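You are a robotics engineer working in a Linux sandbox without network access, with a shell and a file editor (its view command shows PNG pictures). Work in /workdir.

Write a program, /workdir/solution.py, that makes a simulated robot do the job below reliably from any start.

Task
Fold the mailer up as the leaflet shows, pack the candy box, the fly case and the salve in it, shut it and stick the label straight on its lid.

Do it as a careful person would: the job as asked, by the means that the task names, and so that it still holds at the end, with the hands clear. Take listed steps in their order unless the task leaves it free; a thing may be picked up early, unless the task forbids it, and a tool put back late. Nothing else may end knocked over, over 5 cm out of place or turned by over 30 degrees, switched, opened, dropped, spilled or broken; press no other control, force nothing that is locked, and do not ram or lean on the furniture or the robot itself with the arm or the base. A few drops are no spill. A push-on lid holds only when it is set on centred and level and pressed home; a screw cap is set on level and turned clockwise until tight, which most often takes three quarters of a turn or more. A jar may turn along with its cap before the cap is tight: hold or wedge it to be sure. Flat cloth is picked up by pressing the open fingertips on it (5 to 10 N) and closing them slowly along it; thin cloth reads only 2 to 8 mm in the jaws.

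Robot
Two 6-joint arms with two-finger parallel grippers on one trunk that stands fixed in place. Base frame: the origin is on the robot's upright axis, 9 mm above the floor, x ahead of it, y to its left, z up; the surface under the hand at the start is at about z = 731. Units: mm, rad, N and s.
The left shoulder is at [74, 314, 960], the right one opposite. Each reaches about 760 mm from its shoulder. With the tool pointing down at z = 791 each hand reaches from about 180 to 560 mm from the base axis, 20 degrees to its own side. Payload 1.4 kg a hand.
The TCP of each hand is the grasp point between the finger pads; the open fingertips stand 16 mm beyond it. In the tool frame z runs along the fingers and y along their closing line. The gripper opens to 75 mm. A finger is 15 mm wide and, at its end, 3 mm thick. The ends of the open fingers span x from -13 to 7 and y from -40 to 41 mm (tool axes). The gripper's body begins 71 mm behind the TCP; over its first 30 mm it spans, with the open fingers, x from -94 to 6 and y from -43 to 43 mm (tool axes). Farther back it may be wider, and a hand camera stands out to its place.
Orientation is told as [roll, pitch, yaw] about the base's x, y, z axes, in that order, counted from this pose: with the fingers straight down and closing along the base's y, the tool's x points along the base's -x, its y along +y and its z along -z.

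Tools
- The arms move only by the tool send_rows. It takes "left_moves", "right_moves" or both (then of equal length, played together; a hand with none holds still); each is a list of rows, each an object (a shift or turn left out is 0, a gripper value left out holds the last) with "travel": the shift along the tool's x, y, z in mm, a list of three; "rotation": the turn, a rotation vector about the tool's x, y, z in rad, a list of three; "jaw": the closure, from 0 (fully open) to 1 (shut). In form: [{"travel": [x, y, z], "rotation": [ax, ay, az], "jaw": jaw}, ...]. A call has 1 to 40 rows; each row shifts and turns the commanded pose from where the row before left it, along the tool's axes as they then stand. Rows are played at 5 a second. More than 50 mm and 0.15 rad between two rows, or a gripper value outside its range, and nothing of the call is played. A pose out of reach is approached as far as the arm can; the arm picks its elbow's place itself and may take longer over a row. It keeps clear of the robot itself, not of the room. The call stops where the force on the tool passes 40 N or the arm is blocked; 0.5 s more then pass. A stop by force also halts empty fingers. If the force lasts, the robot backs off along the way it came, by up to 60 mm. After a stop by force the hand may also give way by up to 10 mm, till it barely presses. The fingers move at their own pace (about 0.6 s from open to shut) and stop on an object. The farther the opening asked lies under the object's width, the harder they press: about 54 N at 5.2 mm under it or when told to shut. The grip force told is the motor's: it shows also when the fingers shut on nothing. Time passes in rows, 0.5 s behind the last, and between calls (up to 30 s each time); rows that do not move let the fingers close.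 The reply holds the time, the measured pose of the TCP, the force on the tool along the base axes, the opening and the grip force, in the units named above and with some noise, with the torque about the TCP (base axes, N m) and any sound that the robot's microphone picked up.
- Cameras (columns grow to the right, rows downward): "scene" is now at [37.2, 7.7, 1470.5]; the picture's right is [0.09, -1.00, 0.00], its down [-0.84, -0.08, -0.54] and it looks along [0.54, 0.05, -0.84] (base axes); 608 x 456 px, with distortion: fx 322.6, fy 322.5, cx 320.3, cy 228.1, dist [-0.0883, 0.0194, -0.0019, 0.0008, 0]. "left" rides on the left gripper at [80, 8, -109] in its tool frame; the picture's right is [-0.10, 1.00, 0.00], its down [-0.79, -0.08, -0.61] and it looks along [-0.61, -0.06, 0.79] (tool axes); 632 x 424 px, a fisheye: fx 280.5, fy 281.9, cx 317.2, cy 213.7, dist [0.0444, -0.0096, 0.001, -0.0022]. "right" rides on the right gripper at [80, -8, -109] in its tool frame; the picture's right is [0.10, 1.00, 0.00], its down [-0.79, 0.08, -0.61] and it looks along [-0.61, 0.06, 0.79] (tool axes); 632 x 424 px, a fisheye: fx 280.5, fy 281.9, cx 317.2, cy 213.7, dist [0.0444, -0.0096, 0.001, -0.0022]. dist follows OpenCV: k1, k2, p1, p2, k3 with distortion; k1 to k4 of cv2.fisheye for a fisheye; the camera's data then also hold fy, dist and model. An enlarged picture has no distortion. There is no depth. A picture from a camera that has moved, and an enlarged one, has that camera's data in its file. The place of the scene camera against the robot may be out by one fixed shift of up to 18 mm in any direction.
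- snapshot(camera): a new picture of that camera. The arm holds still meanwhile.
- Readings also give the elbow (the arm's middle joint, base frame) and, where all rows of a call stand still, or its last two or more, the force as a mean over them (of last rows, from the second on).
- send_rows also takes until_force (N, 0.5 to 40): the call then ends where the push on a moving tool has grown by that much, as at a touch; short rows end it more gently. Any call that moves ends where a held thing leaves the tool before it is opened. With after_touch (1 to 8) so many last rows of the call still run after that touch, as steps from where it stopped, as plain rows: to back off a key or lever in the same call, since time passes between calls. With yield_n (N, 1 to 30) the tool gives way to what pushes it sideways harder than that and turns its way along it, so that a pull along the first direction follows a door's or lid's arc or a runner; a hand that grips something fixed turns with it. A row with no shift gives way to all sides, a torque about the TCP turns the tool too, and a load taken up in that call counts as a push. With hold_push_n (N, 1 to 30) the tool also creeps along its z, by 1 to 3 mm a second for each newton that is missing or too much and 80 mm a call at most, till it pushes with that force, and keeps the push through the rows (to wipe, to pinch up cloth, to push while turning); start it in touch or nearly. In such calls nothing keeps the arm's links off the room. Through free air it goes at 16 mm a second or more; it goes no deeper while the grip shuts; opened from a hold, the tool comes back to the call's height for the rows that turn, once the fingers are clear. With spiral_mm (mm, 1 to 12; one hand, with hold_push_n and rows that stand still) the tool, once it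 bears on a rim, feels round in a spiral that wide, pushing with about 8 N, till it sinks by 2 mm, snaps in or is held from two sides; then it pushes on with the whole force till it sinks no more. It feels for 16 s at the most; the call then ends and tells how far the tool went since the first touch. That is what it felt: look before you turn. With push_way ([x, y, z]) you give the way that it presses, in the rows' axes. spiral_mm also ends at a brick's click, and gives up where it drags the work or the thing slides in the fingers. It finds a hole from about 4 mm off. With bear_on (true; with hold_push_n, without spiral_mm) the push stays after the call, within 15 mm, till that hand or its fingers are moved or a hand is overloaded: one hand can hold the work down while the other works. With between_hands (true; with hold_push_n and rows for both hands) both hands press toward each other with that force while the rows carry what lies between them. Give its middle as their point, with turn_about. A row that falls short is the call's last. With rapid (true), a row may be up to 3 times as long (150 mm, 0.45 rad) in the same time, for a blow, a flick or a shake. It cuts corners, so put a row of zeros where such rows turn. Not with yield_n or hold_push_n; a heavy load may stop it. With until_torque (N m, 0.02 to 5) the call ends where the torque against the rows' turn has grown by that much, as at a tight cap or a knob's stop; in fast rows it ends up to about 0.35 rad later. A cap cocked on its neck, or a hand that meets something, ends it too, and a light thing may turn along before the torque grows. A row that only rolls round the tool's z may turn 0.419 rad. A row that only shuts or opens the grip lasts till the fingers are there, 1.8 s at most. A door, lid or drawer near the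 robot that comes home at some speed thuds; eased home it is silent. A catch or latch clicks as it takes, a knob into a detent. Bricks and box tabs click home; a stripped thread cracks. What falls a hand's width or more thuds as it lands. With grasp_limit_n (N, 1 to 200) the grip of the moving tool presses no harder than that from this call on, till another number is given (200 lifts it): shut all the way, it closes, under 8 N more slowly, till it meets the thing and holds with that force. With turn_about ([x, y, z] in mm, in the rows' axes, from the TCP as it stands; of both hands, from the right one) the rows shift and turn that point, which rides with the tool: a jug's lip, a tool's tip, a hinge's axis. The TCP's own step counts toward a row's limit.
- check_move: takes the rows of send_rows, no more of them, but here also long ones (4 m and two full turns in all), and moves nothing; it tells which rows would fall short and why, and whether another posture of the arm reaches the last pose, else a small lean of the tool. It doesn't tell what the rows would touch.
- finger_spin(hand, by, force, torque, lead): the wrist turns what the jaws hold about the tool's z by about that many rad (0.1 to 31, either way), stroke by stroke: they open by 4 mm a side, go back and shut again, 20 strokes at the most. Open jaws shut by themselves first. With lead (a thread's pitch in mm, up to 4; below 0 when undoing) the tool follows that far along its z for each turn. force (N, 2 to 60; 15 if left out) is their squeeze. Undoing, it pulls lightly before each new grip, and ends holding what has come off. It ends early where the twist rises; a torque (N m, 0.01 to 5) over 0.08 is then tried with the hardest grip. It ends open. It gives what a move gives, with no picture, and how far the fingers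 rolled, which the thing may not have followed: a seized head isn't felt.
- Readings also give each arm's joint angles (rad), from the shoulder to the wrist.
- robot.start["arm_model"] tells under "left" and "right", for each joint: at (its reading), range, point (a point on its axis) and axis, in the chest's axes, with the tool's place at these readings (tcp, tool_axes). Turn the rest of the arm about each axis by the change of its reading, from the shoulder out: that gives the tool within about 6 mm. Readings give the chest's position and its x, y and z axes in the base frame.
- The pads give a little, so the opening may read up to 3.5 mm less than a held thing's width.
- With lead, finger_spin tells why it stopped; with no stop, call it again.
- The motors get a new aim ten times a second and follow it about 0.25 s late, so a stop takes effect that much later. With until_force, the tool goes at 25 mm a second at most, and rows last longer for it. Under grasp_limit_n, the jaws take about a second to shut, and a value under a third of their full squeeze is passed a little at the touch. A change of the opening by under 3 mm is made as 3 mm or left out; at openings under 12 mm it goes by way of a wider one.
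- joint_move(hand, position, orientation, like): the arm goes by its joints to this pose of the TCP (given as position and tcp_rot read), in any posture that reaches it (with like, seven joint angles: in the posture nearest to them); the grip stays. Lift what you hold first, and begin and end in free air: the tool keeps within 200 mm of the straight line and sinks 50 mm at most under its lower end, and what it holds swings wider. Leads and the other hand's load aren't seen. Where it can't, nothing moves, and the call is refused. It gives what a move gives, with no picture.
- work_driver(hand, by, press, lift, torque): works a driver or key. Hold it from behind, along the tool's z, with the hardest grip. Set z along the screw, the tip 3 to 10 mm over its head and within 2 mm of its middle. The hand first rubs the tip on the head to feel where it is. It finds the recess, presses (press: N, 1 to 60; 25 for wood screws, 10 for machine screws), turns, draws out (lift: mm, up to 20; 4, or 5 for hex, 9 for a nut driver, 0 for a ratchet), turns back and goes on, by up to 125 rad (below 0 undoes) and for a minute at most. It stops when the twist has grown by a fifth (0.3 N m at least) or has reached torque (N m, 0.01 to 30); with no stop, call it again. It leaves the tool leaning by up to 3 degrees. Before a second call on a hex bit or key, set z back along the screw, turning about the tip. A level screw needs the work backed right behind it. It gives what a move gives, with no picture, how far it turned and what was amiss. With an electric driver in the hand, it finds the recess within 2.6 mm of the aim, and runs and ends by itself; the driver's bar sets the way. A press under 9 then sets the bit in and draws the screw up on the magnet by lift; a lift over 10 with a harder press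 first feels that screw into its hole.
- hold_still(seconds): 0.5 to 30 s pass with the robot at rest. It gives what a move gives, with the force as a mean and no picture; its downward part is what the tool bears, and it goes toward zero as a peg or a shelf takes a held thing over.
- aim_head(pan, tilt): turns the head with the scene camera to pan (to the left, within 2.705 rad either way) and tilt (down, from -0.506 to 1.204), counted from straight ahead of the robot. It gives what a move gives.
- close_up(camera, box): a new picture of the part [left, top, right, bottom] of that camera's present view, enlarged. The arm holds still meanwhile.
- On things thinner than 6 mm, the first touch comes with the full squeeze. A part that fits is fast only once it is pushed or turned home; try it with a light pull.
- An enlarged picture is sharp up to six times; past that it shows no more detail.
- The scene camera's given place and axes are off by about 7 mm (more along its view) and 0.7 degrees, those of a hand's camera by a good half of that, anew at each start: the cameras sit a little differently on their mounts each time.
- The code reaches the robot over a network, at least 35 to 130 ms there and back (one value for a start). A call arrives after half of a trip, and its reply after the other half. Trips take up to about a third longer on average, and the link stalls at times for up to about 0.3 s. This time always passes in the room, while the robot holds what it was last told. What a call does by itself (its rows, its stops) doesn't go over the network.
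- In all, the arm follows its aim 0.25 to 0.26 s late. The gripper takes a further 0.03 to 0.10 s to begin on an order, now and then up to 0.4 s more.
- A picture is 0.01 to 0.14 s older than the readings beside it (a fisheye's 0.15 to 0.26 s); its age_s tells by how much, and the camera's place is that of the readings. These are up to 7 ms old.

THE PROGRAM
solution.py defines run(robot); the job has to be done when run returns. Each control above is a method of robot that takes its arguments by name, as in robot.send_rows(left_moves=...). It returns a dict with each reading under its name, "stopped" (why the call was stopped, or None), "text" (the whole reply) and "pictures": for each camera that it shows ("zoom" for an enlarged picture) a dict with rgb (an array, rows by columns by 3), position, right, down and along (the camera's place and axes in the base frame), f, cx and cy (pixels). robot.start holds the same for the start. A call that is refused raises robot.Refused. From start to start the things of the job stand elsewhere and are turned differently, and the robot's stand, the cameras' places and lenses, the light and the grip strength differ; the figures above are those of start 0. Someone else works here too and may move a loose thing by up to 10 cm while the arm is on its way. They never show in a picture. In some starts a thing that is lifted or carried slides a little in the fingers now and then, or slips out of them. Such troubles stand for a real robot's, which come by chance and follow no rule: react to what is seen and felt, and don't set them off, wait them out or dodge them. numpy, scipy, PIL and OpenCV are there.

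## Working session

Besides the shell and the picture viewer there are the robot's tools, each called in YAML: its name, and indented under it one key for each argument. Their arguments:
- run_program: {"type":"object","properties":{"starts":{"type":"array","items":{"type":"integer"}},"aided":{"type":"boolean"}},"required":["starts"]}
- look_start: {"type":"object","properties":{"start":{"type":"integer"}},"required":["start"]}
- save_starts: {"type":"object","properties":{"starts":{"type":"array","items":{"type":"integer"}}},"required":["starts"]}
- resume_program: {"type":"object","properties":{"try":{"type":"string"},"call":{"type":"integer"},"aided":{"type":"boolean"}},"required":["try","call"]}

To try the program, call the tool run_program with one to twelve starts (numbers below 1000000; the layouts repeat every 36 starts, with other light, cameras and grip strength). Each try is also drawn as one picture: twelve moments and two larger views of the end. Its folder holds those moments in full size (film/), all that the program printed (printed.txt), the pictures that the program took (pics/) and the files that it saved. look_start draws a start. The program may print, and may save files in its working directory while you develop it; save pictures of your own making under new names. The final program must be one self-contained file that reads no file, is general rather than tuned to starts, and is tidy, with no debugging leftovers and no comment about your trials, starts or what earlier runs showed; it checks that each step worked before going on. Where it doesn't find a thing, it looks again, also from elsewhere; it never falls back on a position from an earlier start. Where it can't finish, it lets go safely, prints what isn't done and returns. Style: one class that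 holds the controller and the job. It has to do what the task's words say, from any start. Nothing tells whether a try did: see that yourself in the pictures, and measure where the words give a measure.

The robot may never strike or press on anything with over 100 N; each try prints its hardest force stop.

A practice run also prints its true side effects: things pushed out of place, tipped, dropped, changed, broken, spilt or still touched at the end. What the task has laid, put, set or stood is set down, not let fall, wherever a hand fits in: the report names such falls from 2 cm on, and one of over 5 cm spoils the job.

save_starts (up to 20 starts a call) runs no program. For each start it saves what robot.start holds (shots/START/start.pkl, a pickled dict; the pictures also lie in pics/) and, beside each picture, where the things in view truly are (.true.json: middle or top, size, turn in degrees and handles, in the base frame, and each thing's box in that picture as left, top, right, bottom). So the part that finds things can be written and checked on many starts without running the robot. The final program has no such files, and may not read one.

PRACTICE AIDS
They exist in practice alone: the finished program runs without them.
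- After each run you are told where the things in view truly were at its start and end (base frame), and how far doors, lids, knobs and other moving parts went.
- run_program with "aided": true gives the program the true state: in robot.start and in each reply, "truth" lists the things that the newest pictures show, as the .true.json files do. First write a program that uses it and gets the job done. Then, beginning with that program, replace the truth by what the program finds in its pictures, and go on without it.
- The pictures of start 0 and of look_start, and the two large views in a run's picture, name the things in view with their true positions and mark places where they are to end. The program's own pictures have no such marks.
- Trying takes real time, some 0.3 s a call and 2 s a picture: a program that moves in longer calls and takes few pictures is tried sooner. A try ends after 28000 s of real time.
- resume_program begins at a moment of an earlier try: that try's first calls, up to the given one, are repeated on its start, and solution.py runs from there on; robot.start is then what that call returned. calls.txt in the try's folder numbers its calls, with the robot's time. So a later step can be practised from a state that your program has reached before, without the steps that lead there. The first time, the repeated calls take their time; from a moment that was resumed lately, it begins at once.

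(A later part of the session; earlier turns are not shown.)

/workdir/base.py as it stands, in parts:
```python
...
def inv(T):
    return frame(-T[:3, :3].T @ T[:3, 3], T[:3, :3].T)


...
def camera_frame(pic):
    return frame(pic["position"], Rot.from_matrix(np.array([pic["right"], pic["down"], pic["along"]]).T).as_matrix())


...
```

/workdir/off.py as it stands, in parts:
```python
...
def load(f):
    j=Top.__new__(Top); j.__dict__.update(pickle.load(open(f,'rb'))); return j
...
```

View /workdir/a.png

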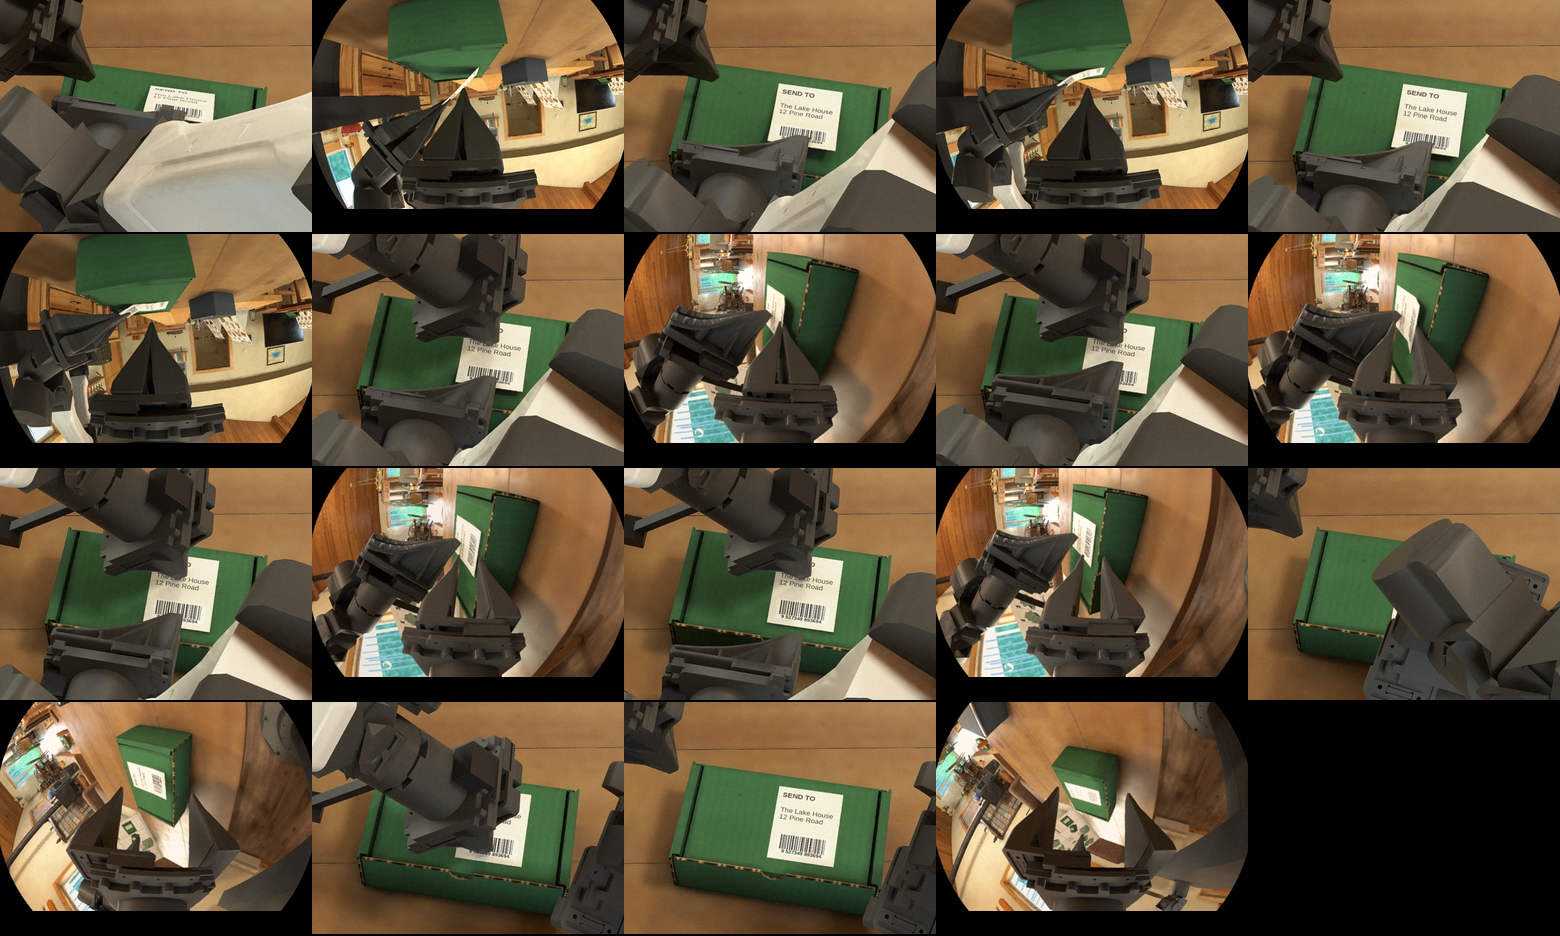

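```bash
cd /workdir; for r in 026_start29 027_start29 029_start29 031_start29 039_start0 041_start29; do echo "### $r"; sed -n '/^def exp/,$p' runs/$r/solution.py; done
```

```text
### 026_start29
def exp(j):
    L,R='left','right'
    j.find_blank(); j.retrue()
    for h in HANDS: j.calibrate(h)
    j.save('cal')
    j.slide(np.array([440+38.6,0]),-heading(j.box)); print(j.box[:3,3],heading(j.box)); j.see('slid')
    j.save('a')
    j.press(R,0,0,(60,40,5))
    j.go(L,(0,220,120))
    j.lift_edge(L,-25,151.3,62.2); j.see('rel')
    j.fold_flap(L,-25,151.3,62.2,130,hold=3); j.see('fold')
    j.go(L,(-25,190,100)); j.see('rel')
    j.save('b')
### 027_start29
def exp(j):
    L,R='left','right'
    j.go(R,(0,0,30),(60,40,5))
    j.press(R,-72,0,(80,40,5))
    g=np.array([-15,161,33.])
    j.go(L,[g+(10,5,55),g],[(0,0,0),(0,0,-8)],jaw=60)
    j.go(L,g,(0,0,-8),jaw=0,rest=3); j.rep(L,'pinch'); j.see('pinch')
    an=steps(0,55,8)
    j.sweep(L,lambda a: put(across(-51.5,-a),g),an,[(0,0,a-8) for a in an],force=4,speed=60,rest=15); j.rep(L,'F'); j.rep(R); j.see('F')
    j.go(L,put(across(-51.5,-25),g),(0,0,17),speed=60)
    j.go(R,[(-72,0,4),(-60,0,60)],(80,40,5),speed=60)
    j.go(L,[g+(0,0,10),g],[(0,0,0),(0,0,-8)],speed=60); j.see('down')
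    j.go(L,g,(0,0,-8),jaw=50)
    g=np.array([-20,161,33.])
    j.go(L,g,(0,0,50))
    j.press(R,72,0,(90,40,10))
    j.go(L,g,(0,0,50),jaw=0,rest=3); j.see('pinch')
    an=steps(0,48,8)
    j.sweep(L,lambda a: put(across(51.5,-a),g),an,[(0,0,50-a) for a in an],force=4,speed=60,rest=15); j.rep(L,'B'); j.rep(R); j.see('B')
    j.go(L,put(across(51.5,-22),g),(0,0,28),speed=60)
    j.go(R,[(72,0,4),(40,0,70)],(90,40,10),speed=60)
    j.go(L,[g+(0,0,10),g],[(0,0,43),(0,0,50)],speed=60); j.see('down')
    j.go(L,g,(0,0,50),jaw=60)
    j.go(L,g+(-20,10,70),(0,0,20)); j.see('rel')
    j.save('a')
### 029_start29
def exp(j):
    L,R='left','right'
    j.go(R,(-115,80,90),(90,30,15))
    H=(25,25,8)
    j.go(L,(10,20,100),H,jaw=0)
    j.press(L,28,0,H); j.see('hold',F=25,B=20,Li=74)
    tilt=(90,25,15); Y=62
    def wall(a):
        o,z=polar(51.5,a,57.5,8); o2,z2=polar(51.5,a,44,5); t=np.clip((a-55)/25,0,1)
        return (1-t)*np.array([-o,Y,max(z-12,9)])+t*np.array([-o2,Y,z2])
    def way(a): return (np.sin(np.radians(max(a,55))),0,np.cos(np.radians(max(a,55))))
    j.go(R,[(-120,Y,30),(-118,Y,9)],tilt)
    j.bend(R,wall,steps(20,80),tilt,way=way); j.see('F80',F=80)
    j.bend(R,wall,steps(80,150),tilt,way=way,force=5); j.wait(5); j.see('F150',F=150)
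    j.go(R,[wall(a) for a in steps(150,60)]+[(-95,Y,100)],tilt); j.see('rel',F=88)
    j.best(L,4,(15,30),(0,15))
    j.save('a')
    j.retrue()
    j.go(L,(25,0,20),H); H=(5,8,26)
    j.press(L,0,20,H)
    def lid(a): return put(across(51.5,a),(228,55,-22))
    def tl(a): return (0,45,np.interp(a,[20,60,140],[32,28,0]))
    j.go(R,[(60,140,150),lid(20)+(0,45,60),lid(17)+(0,45,0),lid(17)],tl(20)); j.see('under')
    an=steps(17,84)
    j.bend(R,lid,an,[tl(a) for a in an],force=1.5,most=4); j.wait(3); j.see('B1',B=80)
    an=steps(84,40)
    j.sweep(R,lid,an,[tl(a) for a in an]); j.see('rel',B=45)
    j.best(L,3,(-15,0,15,30),(0,25,50))
    g=np.array([-15,165,33.])
    j.go(L,[(0,20,10),(-10,50,100)],H)
    j.retrue()
    j.go(L,[g+(-15,15,60),g],(0,15,20),jaw=50)
    j.go(L,g,(0,15,20),jaw=0,rest=3)
    an=steps(40,142)
    j.bend(R,lid,an,[tl(a) for a in an],force=1.5,most=4); j.wait(5); j.see('B2',B=138,lid=8)
    an=steps(142,70)
    j.sweep(R,lid,an,[tl(a) for a in an],speed=120); j.see('rel',B=82)
    j.go(R,lid(70)+(0,90,0),tl(70))
    j.save('b')
### 031_start29
def exp(j):
    L,R='left','right'
    def tl(a): return (0,45,np.interp(a,[20,60,140],[32,28,0]))
    def lid(a,x=228,y=55): return put(across(51.5,a),(x,y,-np.interp(a,[20,120],[20,6])))
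    j.go(R,lid(68),tl(68))
    an=steps(68,138)
    j.bend(R,lid,an,[tl(a) for a in an],force=1,most=2); j.see('B2',120,F=85,B=132,lid=6,Li=75)
    xs=np.array([190,160,130,112,100]); t2=(0,30,5)
    j.go(R,[lid(134,x,50) for x in xs],t2,speed=50,push=[(0,0,-320/(x-51.5)) for x in xs]); j.rep(R); j.see('slid',120,B=132,lid=0)
    j.bend(R,lambda a: lid(a,100,50),[142,152],t2,force=7,most=14,way=lambda a:(-0.3,0,-1)); j.wait(6); j.see('B3',120,B=145)
    j.go(R,[lid(134,x,50) for x in (100,130,170,228)],t2,speed=80); j.see('back',120,B=130)
    an=steps(134,78)
    j.sweep(R,lid,an,[tl(a) for a in an],speed=120); j.see('rel',120,B=86,lid=0)
    j.go(R,[lid(78)+(0,60,0),(0,110,180)],tl(78))
    j.go(L,(-15,165,33),(0,15,20),jaw=50); j.go(L,(-30,180,100),(0,15,20))
    j.retrue()
    H=(0,14,33)
    j.go(R,(-20,40,110),H)
    j.press(R,15,33,H)
    j.save('a')
    def arc(e,r=37):
        c,s=np.cos(np.radians(e)),np.sin(np.radians(e))
        return np.array([53-r*s+5*c,90+r*c+10*max(s,0),np.interp(e,[20,70],[11,20])])
    def way(e): return (arc(e+1)-arc(e))*(1,1,0)
    def tb(e): return (120,np.interp(e,[0,90],[35,25]),np.interp(e,[0,90],[27,22]))
    j.go(L,[(20,170,100),(72,160,75),(82,128,11)],tb(0),jaw=0); j.see('behind',130)
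    an=[0,20,40,60]
    j.bend(L,arc,an,[tb(e) for e in an],force=1,most=5); j.see('b60',130,Lbe=60)
    an=steps(60,152,24)
    j.bend(L,arc,an,[tb(e) for e in an],force=1.5,most=4); j.wait(4); j.see('b150',130,Lbe=150)
    j.go(L,[(6,75,24),(-2,110,30),(0,125,75)],tb(90)); j.see('rel',130,Lbe=88)
    tf=(90,32,20); arcf=lambda e: arc(e)*(-1,1,1)
    def tf(e): return (90,32,np.interp(e,[50,110],[20,3]))
    j.go(L,[(-90,150,75),(-75,128,11)],tf(0)); j.see('behind',130)
    an=[0,20,40,60]
    j.bend(L,arcf,an,[tf(e) for e in an],force=1,most=5); j.see('f60',130,Lfe=60)
    an=steps(60,152,24)
    j.bend(L,arcf,an,[tf(e) for e in an],force=1.5,most=4); j.wait(4); j.see('f150',130,Lfe=150)
    j.go(L,[(-6,75,24),(0,75,80),(0,135,95)],tf(150)); j.see('rel',130,Lfe=88)
    j.save('b')
### 039_start0
def exp(j):
    L,R='left','right'
    j.find_blank(); j.retrue()
    for h in HANDS: j.calibrate(h)
    j.save('cal')
    if abs(heading(j.box))>10:
        j.slide(np.array([440+38.6,j.box[1,3]+15]),-heading(j.box)); print(j.box[:3,3],heading(j.box)); j.see('slid')
    j.save('a')
    j.press(R,0,0,(60,40,5))
    j.go(L,(0,220,120))
    j.lift_edge(L,-25,151.3,62.2); j.see('rel')
    j.fold_flap(L,-25,151.3,62.2,130,hold=2); j.see('fold'); j.wait(20); j.see('held')
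    j.go(L,[(-25,*polar(151.3,a,49,3)) for a in (115,100,85,70,55)]+[(-25,195,100)],tip=(0,-3,16)); j.see('rel')
    j.save('b')
### 041_start29
def exp(j):
    L,R='left','right'
    S=lambda t,**f: (j.rep(L),j.see(t,110,(0,70,40),**f))
    def chain(lo,ab,r,off=0):
        lo,ab=np.radians([lo,ab])
        return np.array([0,93.3+62*np.cos(lo)+r*np.cos(ab)+off*np.sin(ab),62*np.sin(lo)+r*np.sin(ab)-off*np.cos(ab)])
    def lid(a): return put(across(51.5,a),(236,58,-6))
    t=(0,45,24)
    j.go(L,[lid(68)+(-30,100,10),lid(68)+(0,45,0),lid(68)],t,jaw=0); S('behind',F=77,B=77,Lfe=90,Lbe=90,Lo=52,Li=25)
    j.go(L,[lid(80),lid(94)],t,speed=60,push=(-0.7,0,0)); S('B',B=92)
    j.go(L,[lid(78),lid(78)+(0,50,0),(-40,150,170)],t,speed=100); S('rel',B=84)
    t=(90,35,20)
    j.go(L,[(-80,80,100),(-76,72,42)],t); S('front')
    j.go(L,(-53,72,42),t,speed=40,push=(2,0,0)); S('F',F=92)
    j.go(L,[(-72,72,42),(-80,100,130)],t); S('rel',F=84)
    j.go(L,(0,190,130),(0,15,28),jaw=54)
    j.save('a')
    j.go(L,chain(50,75,40,14),(0,15,28),(0,-27,16),jaw=54)
    for lo,ga,r,w,ti in [(60,35,38,54,15),(80,45,38,54,15),(92,55,40,54,15),(92,80,43,54,15),(92,100,45,54,15),(92,120,46,48,10),(91,135,46,40,5),(90,150,46,30,0)]:
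        j.go(L,chain(lo,lo+ga,r,4),(0,ti,28),(0,-w/2,16),speed=50,jaw=w)
    S('rolled',Lo=90,Li=120,Lt=30)
    j.save('b')
    j.go(L,(0,89.5,12),(0,0,28),speed=30,jaw=22,push=(0,0,-4),rest=3); S('down')
    for w in (14,10,0):
        j.go(L,(0,89.5,10),(0,0,28),speed=30,jaw=w,push=(0,0,-4),rest=8); S('sq%d'%w)
    j.cam(L,'c')
    j.go(L,(0,89.5,18),(0,0,28),jaw=35,rest=3); S('open'); j.cam(L,'c')
    j.save('c')
```

```bash
cd /workdir && cat vis.py; for r in 060_start29 062_start29 063_start29; do echo "### $r"; sed -n '/^def exp/,$p' runs/$r/solution.py | head -36; done
```

```text
HALF_OUTLINE = [(-98.5, 0), (-100.5, 6.5), (-104.5, 10), (-109, 11.3), (-109, 90), (-107, 92), (-105.5, 113),
                (-91.5, 136.5), (-58.5, 136.5), (-55, 133), (-52.5, 135), (-52.5, 151.3), (-48.5, 152), (-45, 213.5),
                (45, 213.5), (48.5, 152), (52.5, 151.3), (52.5, 135), (55, 133), (58.5, 136.5), (91.5, 136.5),
                (105.5, 113), (107, 92), (111.5, 82.2), (116, 94.5), (124, 106), (133, 115), (146, 125), (156, 130),
                (185.5, 130), (202, 82.2), (209.1, 82.2), (209.5, 76.7), (241, 76.7), (248.5, 75.2), (255, 71),
                (259.3, 64.5), (260.8, 56.7)]
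OUTLINE = np.array(HALF_OUTLINE + [(x, -y) for x, y in HALF_OUTLINE[:0:-1]], float)


def along_edges(polygon, spacing=5.0):
    """Points on the longer edges of a clockwise polygon, with their outward normals."""
    points, normals = [], []
    for a, b in zip(polygon, np.roll(polygon, -1, 0)):
        length = np.linalg.norm(b - a)
        n = int((length - 2) / spacing)
        for t in (np.arange(n) + 1) / (n + 1):
            points.append([*(a + t * (b - a)), 0])
            normals.append([(a[1] - b[1]) / length, (b[0] - a[0]) / length, 0])
    return np.array(points), np.array(normals)


def greenness(pic):
    if "green" not in pic:
        rgb = cv2.GaussianBlur(pic["rgb"].astype(np.float32), (0, 0), 0.7)
        pic["green"] = (rgb[..., 1] - rgb[..., 0]) / (rgb[..., 1] + rgb[..., 0] + 20)
    return pic["green"]


def find_edges(pic, T, points, normals, reach):
    """Where green gives way to wood near the projected points: pixels, normals, which were found."""
    P = put(T, points)
    p = project(pic, P)
    t = unit(project(pic, put(T, points + np.cross(normals, [0, 0, 1]))) - p + 1e-9)
    n = np.c_[t[:, 1], -t[:, 0]]
    n *= np.sign(np.sum(n * (project(pic, put(T, points + normals)) - p), 1))[:, None]
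    s = np.arange(-reach - 3, reach + 3.1, 0.5)
    g = sample(greenness(pic), p[:, None] + s[:, None] * n[:, None])
    inside, outside = g[:, :-12], g[:, 12:]
    score = (g[:, 4:-8] - g[:, 8:-4]) * (inside > 0.06) * (outside < -0.025)
    k = np.argmax(score * (1 - 0.3 * np.abs(s[6:-6]) / reach), 1)
    i = np.arange(len(p))
    window = g[i[:, None], k[:, None] + np.arange(13)]
    share = (window - window[:, -1:]) / np.maximum(window[:, :1] - window[:, -1:], 1e-3)
    offset = s[k] + 0.5 * (np.clip(share, 0, 1).sum(1) - 0.5)
    return p + offset[:, None] * n, n, (score[i, k] > 0.05) & (unit(P)[:, 2] > 0.45)


def fit_outline(pic, T, reaches=(25, 15, 8, 4, 3)):
    """The flat blank's frame in the camera's, from a guess T; also how many edge points agree."""
    points, normals = along_edges(OUTLINE)
    points[:, 2] = np.where(np.sum((inv(T)[:3, 3] - points) * normals, 1) > 0, 0.0, 1.5)
    x = np.zeros(6)
    for reach in reaches:
        q, n, ok = find_edges(pic, small(x) @ T, points, normals, reach)

        def miss(x):
            d = np.sum((project(pic, put(small(x) @ T, points[ok])) - q[ok]) * n[ok], 1)
            return np.r_[d, x[:3] / 15, x[3:] / 0.08]
        fit = least_squares(miss, x, loss="cauchy", f_scale=reach / 4, x_scale=[1, 1, 1, .005, .005, .005])
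        x = fit.x
    return small(x) @ T, int(np.sum(np.abs(fit.fun[:-6]) < 1)), int(ok.sum())


def match_outline(pic, T, yaws, span):
    """A rough frame of the flat blank in the plane z = 0 of the frame T, as the camera has it."""
    cell = 5.0
    ticks = np.arange(-span - 300, span + 301, cell)
    x, y = np.meshgrid(ticks, ticks)
    P = put(T, np.dstack([x, y, 0 * x]))
    g = sample(greenness(pic), project(pic, P)) * (unit(P)[..., 2] > 0.5)
    seen = (g > 0.08).astype(np.float32) - (g < -0.04)
    best = (-np.inf, None)
    for yaw in yaws:
        R = turn([0, 0, 1], yaw)
        shape = np.zeros((121, 121), np.float32)
        cv2.fillPoly(shape, [np.round(OUTLINE @ R[:2, :2].T / cell + 60).astype(np.int32)], 1)
        shape = 2 * shape - cv2.dilate(shape, np.ones((13, 13)))
        _, score, _, (i, j) = cv2.minMaxLoc(cv2.matchTemplate(seen, shape, cv2.TM_CCORR))
        if score > best[0]:
            best = (score, frame([i * cell - span, j * cell - span, 0], R))
    return T @ best[1]
### 060_start29
def exp(j):
    L,R='left','right'
    j.rep(R); j.rep(L)
    j.anchor(R); j.anchor(L)
    j.rep(R); j.rep(L)
    j.retrue()
    j.hold(L)
    j.raise_inner(R); j.need('Ri',45)
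    j.save('a')
    j.retrue()
    j.fold_ear(R,1); j.need('Rbe',78); j.fold_ear(R,-1); j.need('Rfe',78)
    j.go(L,(15,33,1.5),HOLD_TILT,push=(0,0,-12))
    j.pull_side(R)
    j.save('b')
    j.retrue()
    j.roll_side(R); j.need('Rt',25)
    j.anchor(R)
    j.save('c')
    j.retrue()
    j.crease_top(R); j.need('Rt',45)
    j.anchor(R); j.anchor(L)
    j.save('d')
    j.retrue()
    j.hold(L,8)
    j.seat_tab(R)
    j.let_go(L)
    j.retrue()
    j.anchor(R)
    j.press_top(R)
    j.move(PARK,220); j.see('done')
    j.save('e')
### 062_start29
def exp(j):
    L,R='left','right'; hand=R
    T=(0,0,28)
    j.go(R,(0,90,40),T,speed=30,jaw=14); j.S(R,'up')
    j.go(R,(0,90,40),T,speed=30,jaw=10,rest=3); j.S(R,'w10')
    j.go(R,(0,90,14),T,speed=20,push=(0,0,-3),rest=3); j.S(R,'dn')
    j.go(R,(0,90,14),T,speed=30,jaw=16,rest=3); j.S(R,'w16')
    j.go(R,(0,90,40),T,speed=30); j.S(R,'up')
    j.go(R,(0,90,40),T,speed=30,jaw=0,rest=5,grasp_limit_n=3); j.S(R,'sq3')
    for f in (4,8,12,16):
        z=j.tip(R)[2]
        j.go(R,(0,90,z-4),T,speed=30,push=(0,0,-f),rest=2); j.S(R,'dn')
        if j.clicks or j.tip(R)[2]<12: break
    j.save('a')
### 063_start29
def exp(j):
    L,R='left','right'
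    j.go(R,(0,90,38),(0,0,28),speed=30,push=(0,0,-1),rest=1)
    j.go(R,(0,90,38),(0,0,28),jaw=40,rest=3,grasp_limit_n=200)
    j.go(R,[(0,88,80),(0,120,110)],(0,0,28)); j.let_go(L); j.S(R,'away',F=90,B=88,Lo=90,Lt=90,Li=90,Ro=90,Rt=90,Ri=90,Lfe=90,Lbe=90,Rfe=90,Rbe=90)
    j.retrue(); j.press_top(R); j.move({R:PARK[R]},220)
    for name,w,p in (('candy box',48,(3,-18,1.5)),('salve',49,(3,50,1.5)),('fly case',36,(3,8,18.5))):
        I=item(j,name); best=[]
        for a in (range(0,360,30) if name=='salve' else (0,180)):
            G=I@frame(axes=turn([0,0,1],a))@grip(10); q,m=j.solve(L,G,np.array([0.,0.8,1.4,0.9,1.5,0.]))
            best.append((m>1,abs(q[5]),a,G))
        G=min(best,key=lambda b:b[:3])[3]; up=lambda z,T: frame([0,0,z])@T
        j.move({L:[up(140,G),up(30,G)]},180,jaw={L:w+22}); j.settle(L); j.cam(L,'over')
        j.move({L:G},50); j.move({},jaw={L:0},rest=4,grasp_limit_n=12); j.rep(L)
        P=j.box@frame(p,turn([0,0,1],-90))@frame([0,0,w/2*np.sin(np.radians(15))],turn([1,0,0],15))@grip(10)
        j.move({L:[up(120,G),frame([-45,60,110])@P,frame([-18,0,70])@P,frame([-4,0,20])@P]},150); j.settle(L); j.S(L,'over')
        j.move({L:P},40,push={L:(0,0,-1)}); j.S(L,'set')
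        j.move({},jaw={L:w+12},rest=3,grasp_limit_n=200)
        j.move({L:[frame([-18,0,70])@P,frame([-50,60,120])@P,frame([-60,200,130])@P]},150); j.see('packed',100,(0,0,30)); print(j.truth.get(name))
    j.save('a')
    j.retrue()
    def clamp(h):
        j.go(h,[(-30,160,130),(-10,92,80),(0,90,36)],(0,0,28),jaw=40)
        j.go(h,(0,90,36),(0,0,28),jaw=0,rest=3); j.go(h,(0,90,36),(0,0,28),push=(0,0,-12))
    def unclamp(h):
        j.go(h,(0,90,36),(0,0,28)); j.go(h,(0,90,36),(0,0,28),jaw=30,rest=2)
        j.go(h,[(-20,92,75),(-60,180,130)],(0,0,28))
    clamp(L); h=R; V=lambda t,**f:(j.rep(h),j.see(t,130,(40,40*SIDE[h],130),**f))
    def tuck(t,y=52): return j.box@about([57,0,158],[0,-1,0],t)@inv(j.box)@j.pose(h,(58,y,192+(y-52)*0.17),(90,80,0))
    j.move({h:[tuck(0,150),tuck(0,100)]},150,jaw={h:50}); j.settle(h); V('side')
    j.move({h:tuck(0)},80); j.move({},jaw={h:0},rest=3); V('pinch')
    for t in (32,65):
        j.move({h:[tuck(a) for a in np.linspace(t-20,t,3)]},100); V('t',tuck=t)
    j.move({},jaw={h:60},rest=2)
    A=(inv(j.box)@tuck(65))[:3,:3]
    def edge(t,y=52): return j.at(put(about([57,0,158],[0,-1,0],t),(58.5,y*SIDE[h],192)),A,(7,30*SIDE[h],16))
```

```bash
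cd /workdir && ls runs/074_start29/pics | head -6; cat runs/074_start29/pics/$(ls runs/074_start29/pics | grep json | head -1) | head -c 900; echo; du -sh runs; for d in runs/*; do echo -n "$(basename $d):$(ls $d/v_*.png 2>/dev/null | wc -l) "; done; echo; cat mont.py top.py; nproc; python3 -c "import cv2,scipy,numpy;print(cv2.__version__,scipy.__version__,numpy.__version__)"
```

```text
716_zoom.json
716_zoom.png
717_zoom.json
717_zoom.png
724_zoom.json
724_zoom.png
{"position": [33.2, 6.3, 1466.6], "right": [0.0786, -0.9969, 0.0], "down": [-0.8649, -0.0682, -0.4973], "along": [0.4957, 0.0391, -0.8676], "f": 966.4, "cx": 257.3, "cy": 262.2, "age_s": 0.042}
1.3G	runs
003_start6:0 004_start6:0 005_start1:0 005_start4:0 005_start9:0 006_start1:1 007_start1:6 008_start1:11 009_start1:6 010_start1:2 011_start1:2 012_start1:3 013_start1:7 014_start1:5 015_start1:1 016_start1:1 017_start1:1 018_start1:1 019_start1:4 020_start1:3 021_start1:17 022_start1:22 023_start1:3 024_start1:17 025_start1:8 026_start29:6 027_start29:7 028_start29:9 029_start29:11 030_start29:11 031_start29:14 032_start29:16 033_start29:8 034_start29:15 035_start29:10 036_start29:1 037_start29:12 038_start29:8 039_start0:6 039_start21:6 039_start23:7 039_start6:2 039_start65:7 039_start9:6 040_start29:8 041_start29:14 042_start29:14 043_start29:9 044_start29:10 045_start29:5 046_start29:7 047_start29:3 048_start29:10 049_start29:7 050_start29:12 051_start29:14 052_start29:7 053_start29:8 054_start29:13 055_start29:15 056_start29:10 057_start29:10 058_start29:33 059_start29:0 059_start36:0 059_start45:0 060_start29:33 061_start29:10 062_start29:8 063_start29:26 064_start29:31 065_start29:13 066_start29:19 067_start29:36 068_start29:18 069_start29:28 070_start29:24 071_start29:11 072_start29:22 073_start29:13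 074_start29:19 075_start29:7 076_start29:15 077_start29:19 
import sys
from PIL import Image
def mont(fs,cols=3,out='/workdir/a.png',w=608):
    ims=[Image.open(f).convert('RGB') for f in fs]
    h=int(w*0.75)
    im=Image.new('RGB',(w*cols,h*((len(ims)+cols-1)//cols)))
    for i,x in enumerate(ims):
        s=min(w/x.width,h/x.height); im.paste(x.resize((int(x.width*s),int(x.height*s)),Image.LANCZOS),(w*(i%cols),h*(i//cols)))
    im.save(out)
if __name__=='__main__': mont(sys.argv[3:],int(sys.argv[1]),w=int(sys.argv[2]))
exec(open('base.py').read()); exec(open('vis.py').read())
import pickle,json
from PIL import Image
ims=[]
for s in range(36):
    st=pickle.load(open(f'shots/{s}/start.pkl','rb')); pic=st['pictures']['scene']
    m=json.load(open(f'shots/{s}/pics/000_scene.true.json'))['things'][0]
    x,y=np.meshgrid(np.arange(900,50,-5.),np.arange(750,-650,-5.),indexing='ij')
    o=sample(pic['rgb'],project(pic,put(inv(camera_frame(pic)),np.dstack([x,y,0*x+m['foot_top_z'][0]])))).copy()
    for X in range(100,900,100): cv2.line(o,(147,(900-X)//5),(153,(900-X)//5),(255,255,0))
    cv2.putText(o,str(s),(3,15),0,.6,(255,255,255),2); ims.append(o)
Image.fromarray(np.vstack([np.hstack(ims[i:i+6]) for i in range(0,36,6)])).save('a.png')
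2
4.12.0 1.16.1 2.3.5
```

```bash
cd /workdir && cat > mkdata.py <<'EOF'
import glob,re,json,pickle,base64,os,numpy as np
from PIL import Image
exec(open('base.py').read())
st=pickle.load(open('runs/074_start29/a.state','rb')); out=[]
for d in sorted(glob.glob('runs/*_start29')):
    if d[5:8] in('059','075','076'): continue
    src=open(d+'/solution.py').read(); m=re.search(r"STATE='(.*)'",src).group(1)
    told=dict(pickle.loads(base64.b64decode(m)).get('told',{})) if m else {}
    new='told' in src
    zs={hash(np.array(Image.open(f))[::9,::9].tobytes()):f for f in glob.glob(d+'/pics/*zoom.png')}
    vs=[(f,zs.get(hash(np.array(Image.open(f))[::9,::9].tobytes()))) for f in sorted(glob.glob(d+'/v_*.png'))]; vs=[v for v in vs if v[1]]
    ls=re.findall(r'\[([A-Za-z][\w.-]*)\] (?:t=)?\d+(.*)',open(d+'/printed.txt').read())
    if len(ls)!=len(vs): print(d,len(ls),len(vs)); continue
    for (tag,rest),(f,z) in zip(ls,vs):
        if not new: told={k:v for k,v in told.items() if k in('x','y','yaw')}
        told.update({k:float(v) for k,v in re.findall(r'(\w+)=(-?[\d.]+)',rest)})
        pic=json.load(open(z[:-3]+'json')); pic['T']=inv(st['level']@camera_frame(pic)); out.append(dict(f=f,pic=pic,told=dict(told),rest=rest))
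pickle.dump((out,st['W']),open('data29.pkl','wb')); print(len(out))
for o in out[::60]: print(o['f'],o['told'],o['rest'])
EOF
python3 mkdata.py; python3 mont.py 3 520 runs/031_start29/v_*rel.png runs/060_start29/v_*arch.png runs/060_start29/v_*done.png runs/074_start29/v_*_s.png
```

```text
runs/045_start29 3 4
runs/053_start29 6 7
613
runs/026_start29/v_007_true.png {}  [408.0, -18.0, 734.0] -73.0 0 
runs/032_start29/v_231_rel.png {'F': 77.0, 'B': 77.0, 'lid': -1.0, 'Lt': 3.0, 'Li': 54.0, 'Rfe': -7.0, 'Rbe': -10.0}  [420.0, 0.0, 734.0] -87.0 0 F=77 B=77 lid=-1 Lt=3 Li=54 Rfe=-7 Rbe=-10
runs/041_start29/v_233_rel.png {'F': 77.0, 'B': 84.0, 'lid': 1.0, 'Lbe': 87.0, 'Li': 24.0, 'Rfe': -7.0, 'Rbe': -10.0}  [422.0, 2.0, 734.0] -87.0 0 F=77 B=84 lid=1 Lbe=87 Li=24 Rfe=-7 Rbe=-10
runs/049_start29/v_318_near.png {'F': 84.0, 'B': 82.0, 'Lfe': 90.0, 'Lbe': 87.0, 'Lo': 52.0, 'Lt': 51.0, 'Li': 65.0, 'Rfe': -7.0}  [421.0, -19.0, 734.0] -83.0 0 F=84 B=82 Lfe=90 Lbe=87 Lo=52 Lt=51 Li=65 Rfe=-7
runs/055_start29/v_284_dn14_10.png {'F': 84.0, 'B': 85.0, 'Lfe': 90.0, 'Lbe': 90.0, 'Lo': 90.0, 'Lt': 62.0, 'Li': 118.0, 'Rfe': -7.0, 'Rbe': -10.0}  [420.0, 6.0, 734.0] -86.0 0 F=84 B=85 Lfe=90 Lbe=90 Lo=90 Lt=62 Li=118 Rfe=-7 Rbe=-10
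runs/060_start29/v_403_ear.png {'F': 88.0, 'B': 89.0, 'Lbe': 89.0, 'Lo': 90.0, 'Lt': 87.0, 'Li': 92.0, 'Rfe': -7.0, 'Rbe': 153.0, 'Rw': -1.0}  [429.0, 0.0, 734.0] -91.0 0 F=88 B=89 Lbe=89 Lo=90 Lt=87 Li=92 Rfe=-7 Rbe=153 Rw=-1
runs/063_start29/v_573_pinch.png {'Lt': 87.2, 'Rfe': 89.1, 'Rbe': 88.7, 'Ro': 89.4, 'Rt': 87.0, 'Ri': 93.0, 'x': 422.0, 'z': 734.0, 'B': 88.4, 'Lbe': 89.4, 'Lo': 89.5, 'Li': 92.1, 'F': 89.8, 'yaw': -2.0, 'Lfe': 89.0, 'y': 2.0, 'lid': -3.0, 'tuck': 3.0}  lid=-3 tuck=3
runs/066_start29/v_629_p3.0.png {'Lt': 87.2, 'Rfe': 89.1, 'Rbe': 88.7, 'Ro': 89.4, 'Rt': 90.0, 'Ri': 90.0, 'x': 422.0, 'z': 734.0, 'B': 88.4, 'Lbe': 89.4, 'Lo': 89.5, 'Li': 92.1, 'F': 89.8, 'yaw': -2.0, 'Lfe': 89.4, 'y': 3.0, 'Lw': 92.7, 'lid': -2.0, 'Rw': 90.0, 'tuck': 106.0}  lid=-2 Rw=90
runs/068_start29/v_681_shut.png {'Lt': 87.2, 'Rfe': 89.1, 'Rbe': 88.7, 'Ro': 89.4, 'Rt': 84.9, 'Ri': 94.3, 'x': 422.0, 'z': 734.0, 'B': 91.0, 'Lbe': 89.4, 'Lo': 89.5, 'Li': 92.1, 'F': 89.8, 'yaw': -2.0, 'Lfe': 89.4, 'y': 1.0, 'Lw': 92.7, 'lid': 86.0, 'Rw': 93.9, 'tuck': 100.0}  lid=86
runs/071_start29/v_641_lid.png {'Lt': 87.2, 'Rfe': 89.1, 'Rbe': 88.7, 'Ro': 89.4, 'Rt': 84.9, 'Ri': 94.3, 'x': 422.0, 'z': 734.0, 'B': 91.0, 'Lbe': 89.4, 'Lo': 89.5, 'Li': 92.1, 'F': 89.8, 'yaw': -2.0, 'Lfe': 89.4, 'y': 1.0, 'Lw': 92.7, 'lid': 10.0, 'Rw': 93.9, 'tuck': 65.0}  B=91 lid=10
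runs/074_start29/v_678_end.png {'Lt': 87.2, 'Rfe': 89.1, 'Rbe': 88.7, 'Ro': 89.4, 'Rt': 84.9, 'Ri': 94.3, 'x': 421.0, 'z': 734.0, 'B': 91.0, 'Lbe': 89.4, 'Lo': 89.5, 'Li': 92.1, 'F': 89.8, 'yaw': -5.0, 'Lfe': 89.4, 'y': 2.0, 'Lw': 92.7, 'lid': 91.0, 'Rw': 93.9, 'tuck': 88.0}  
```

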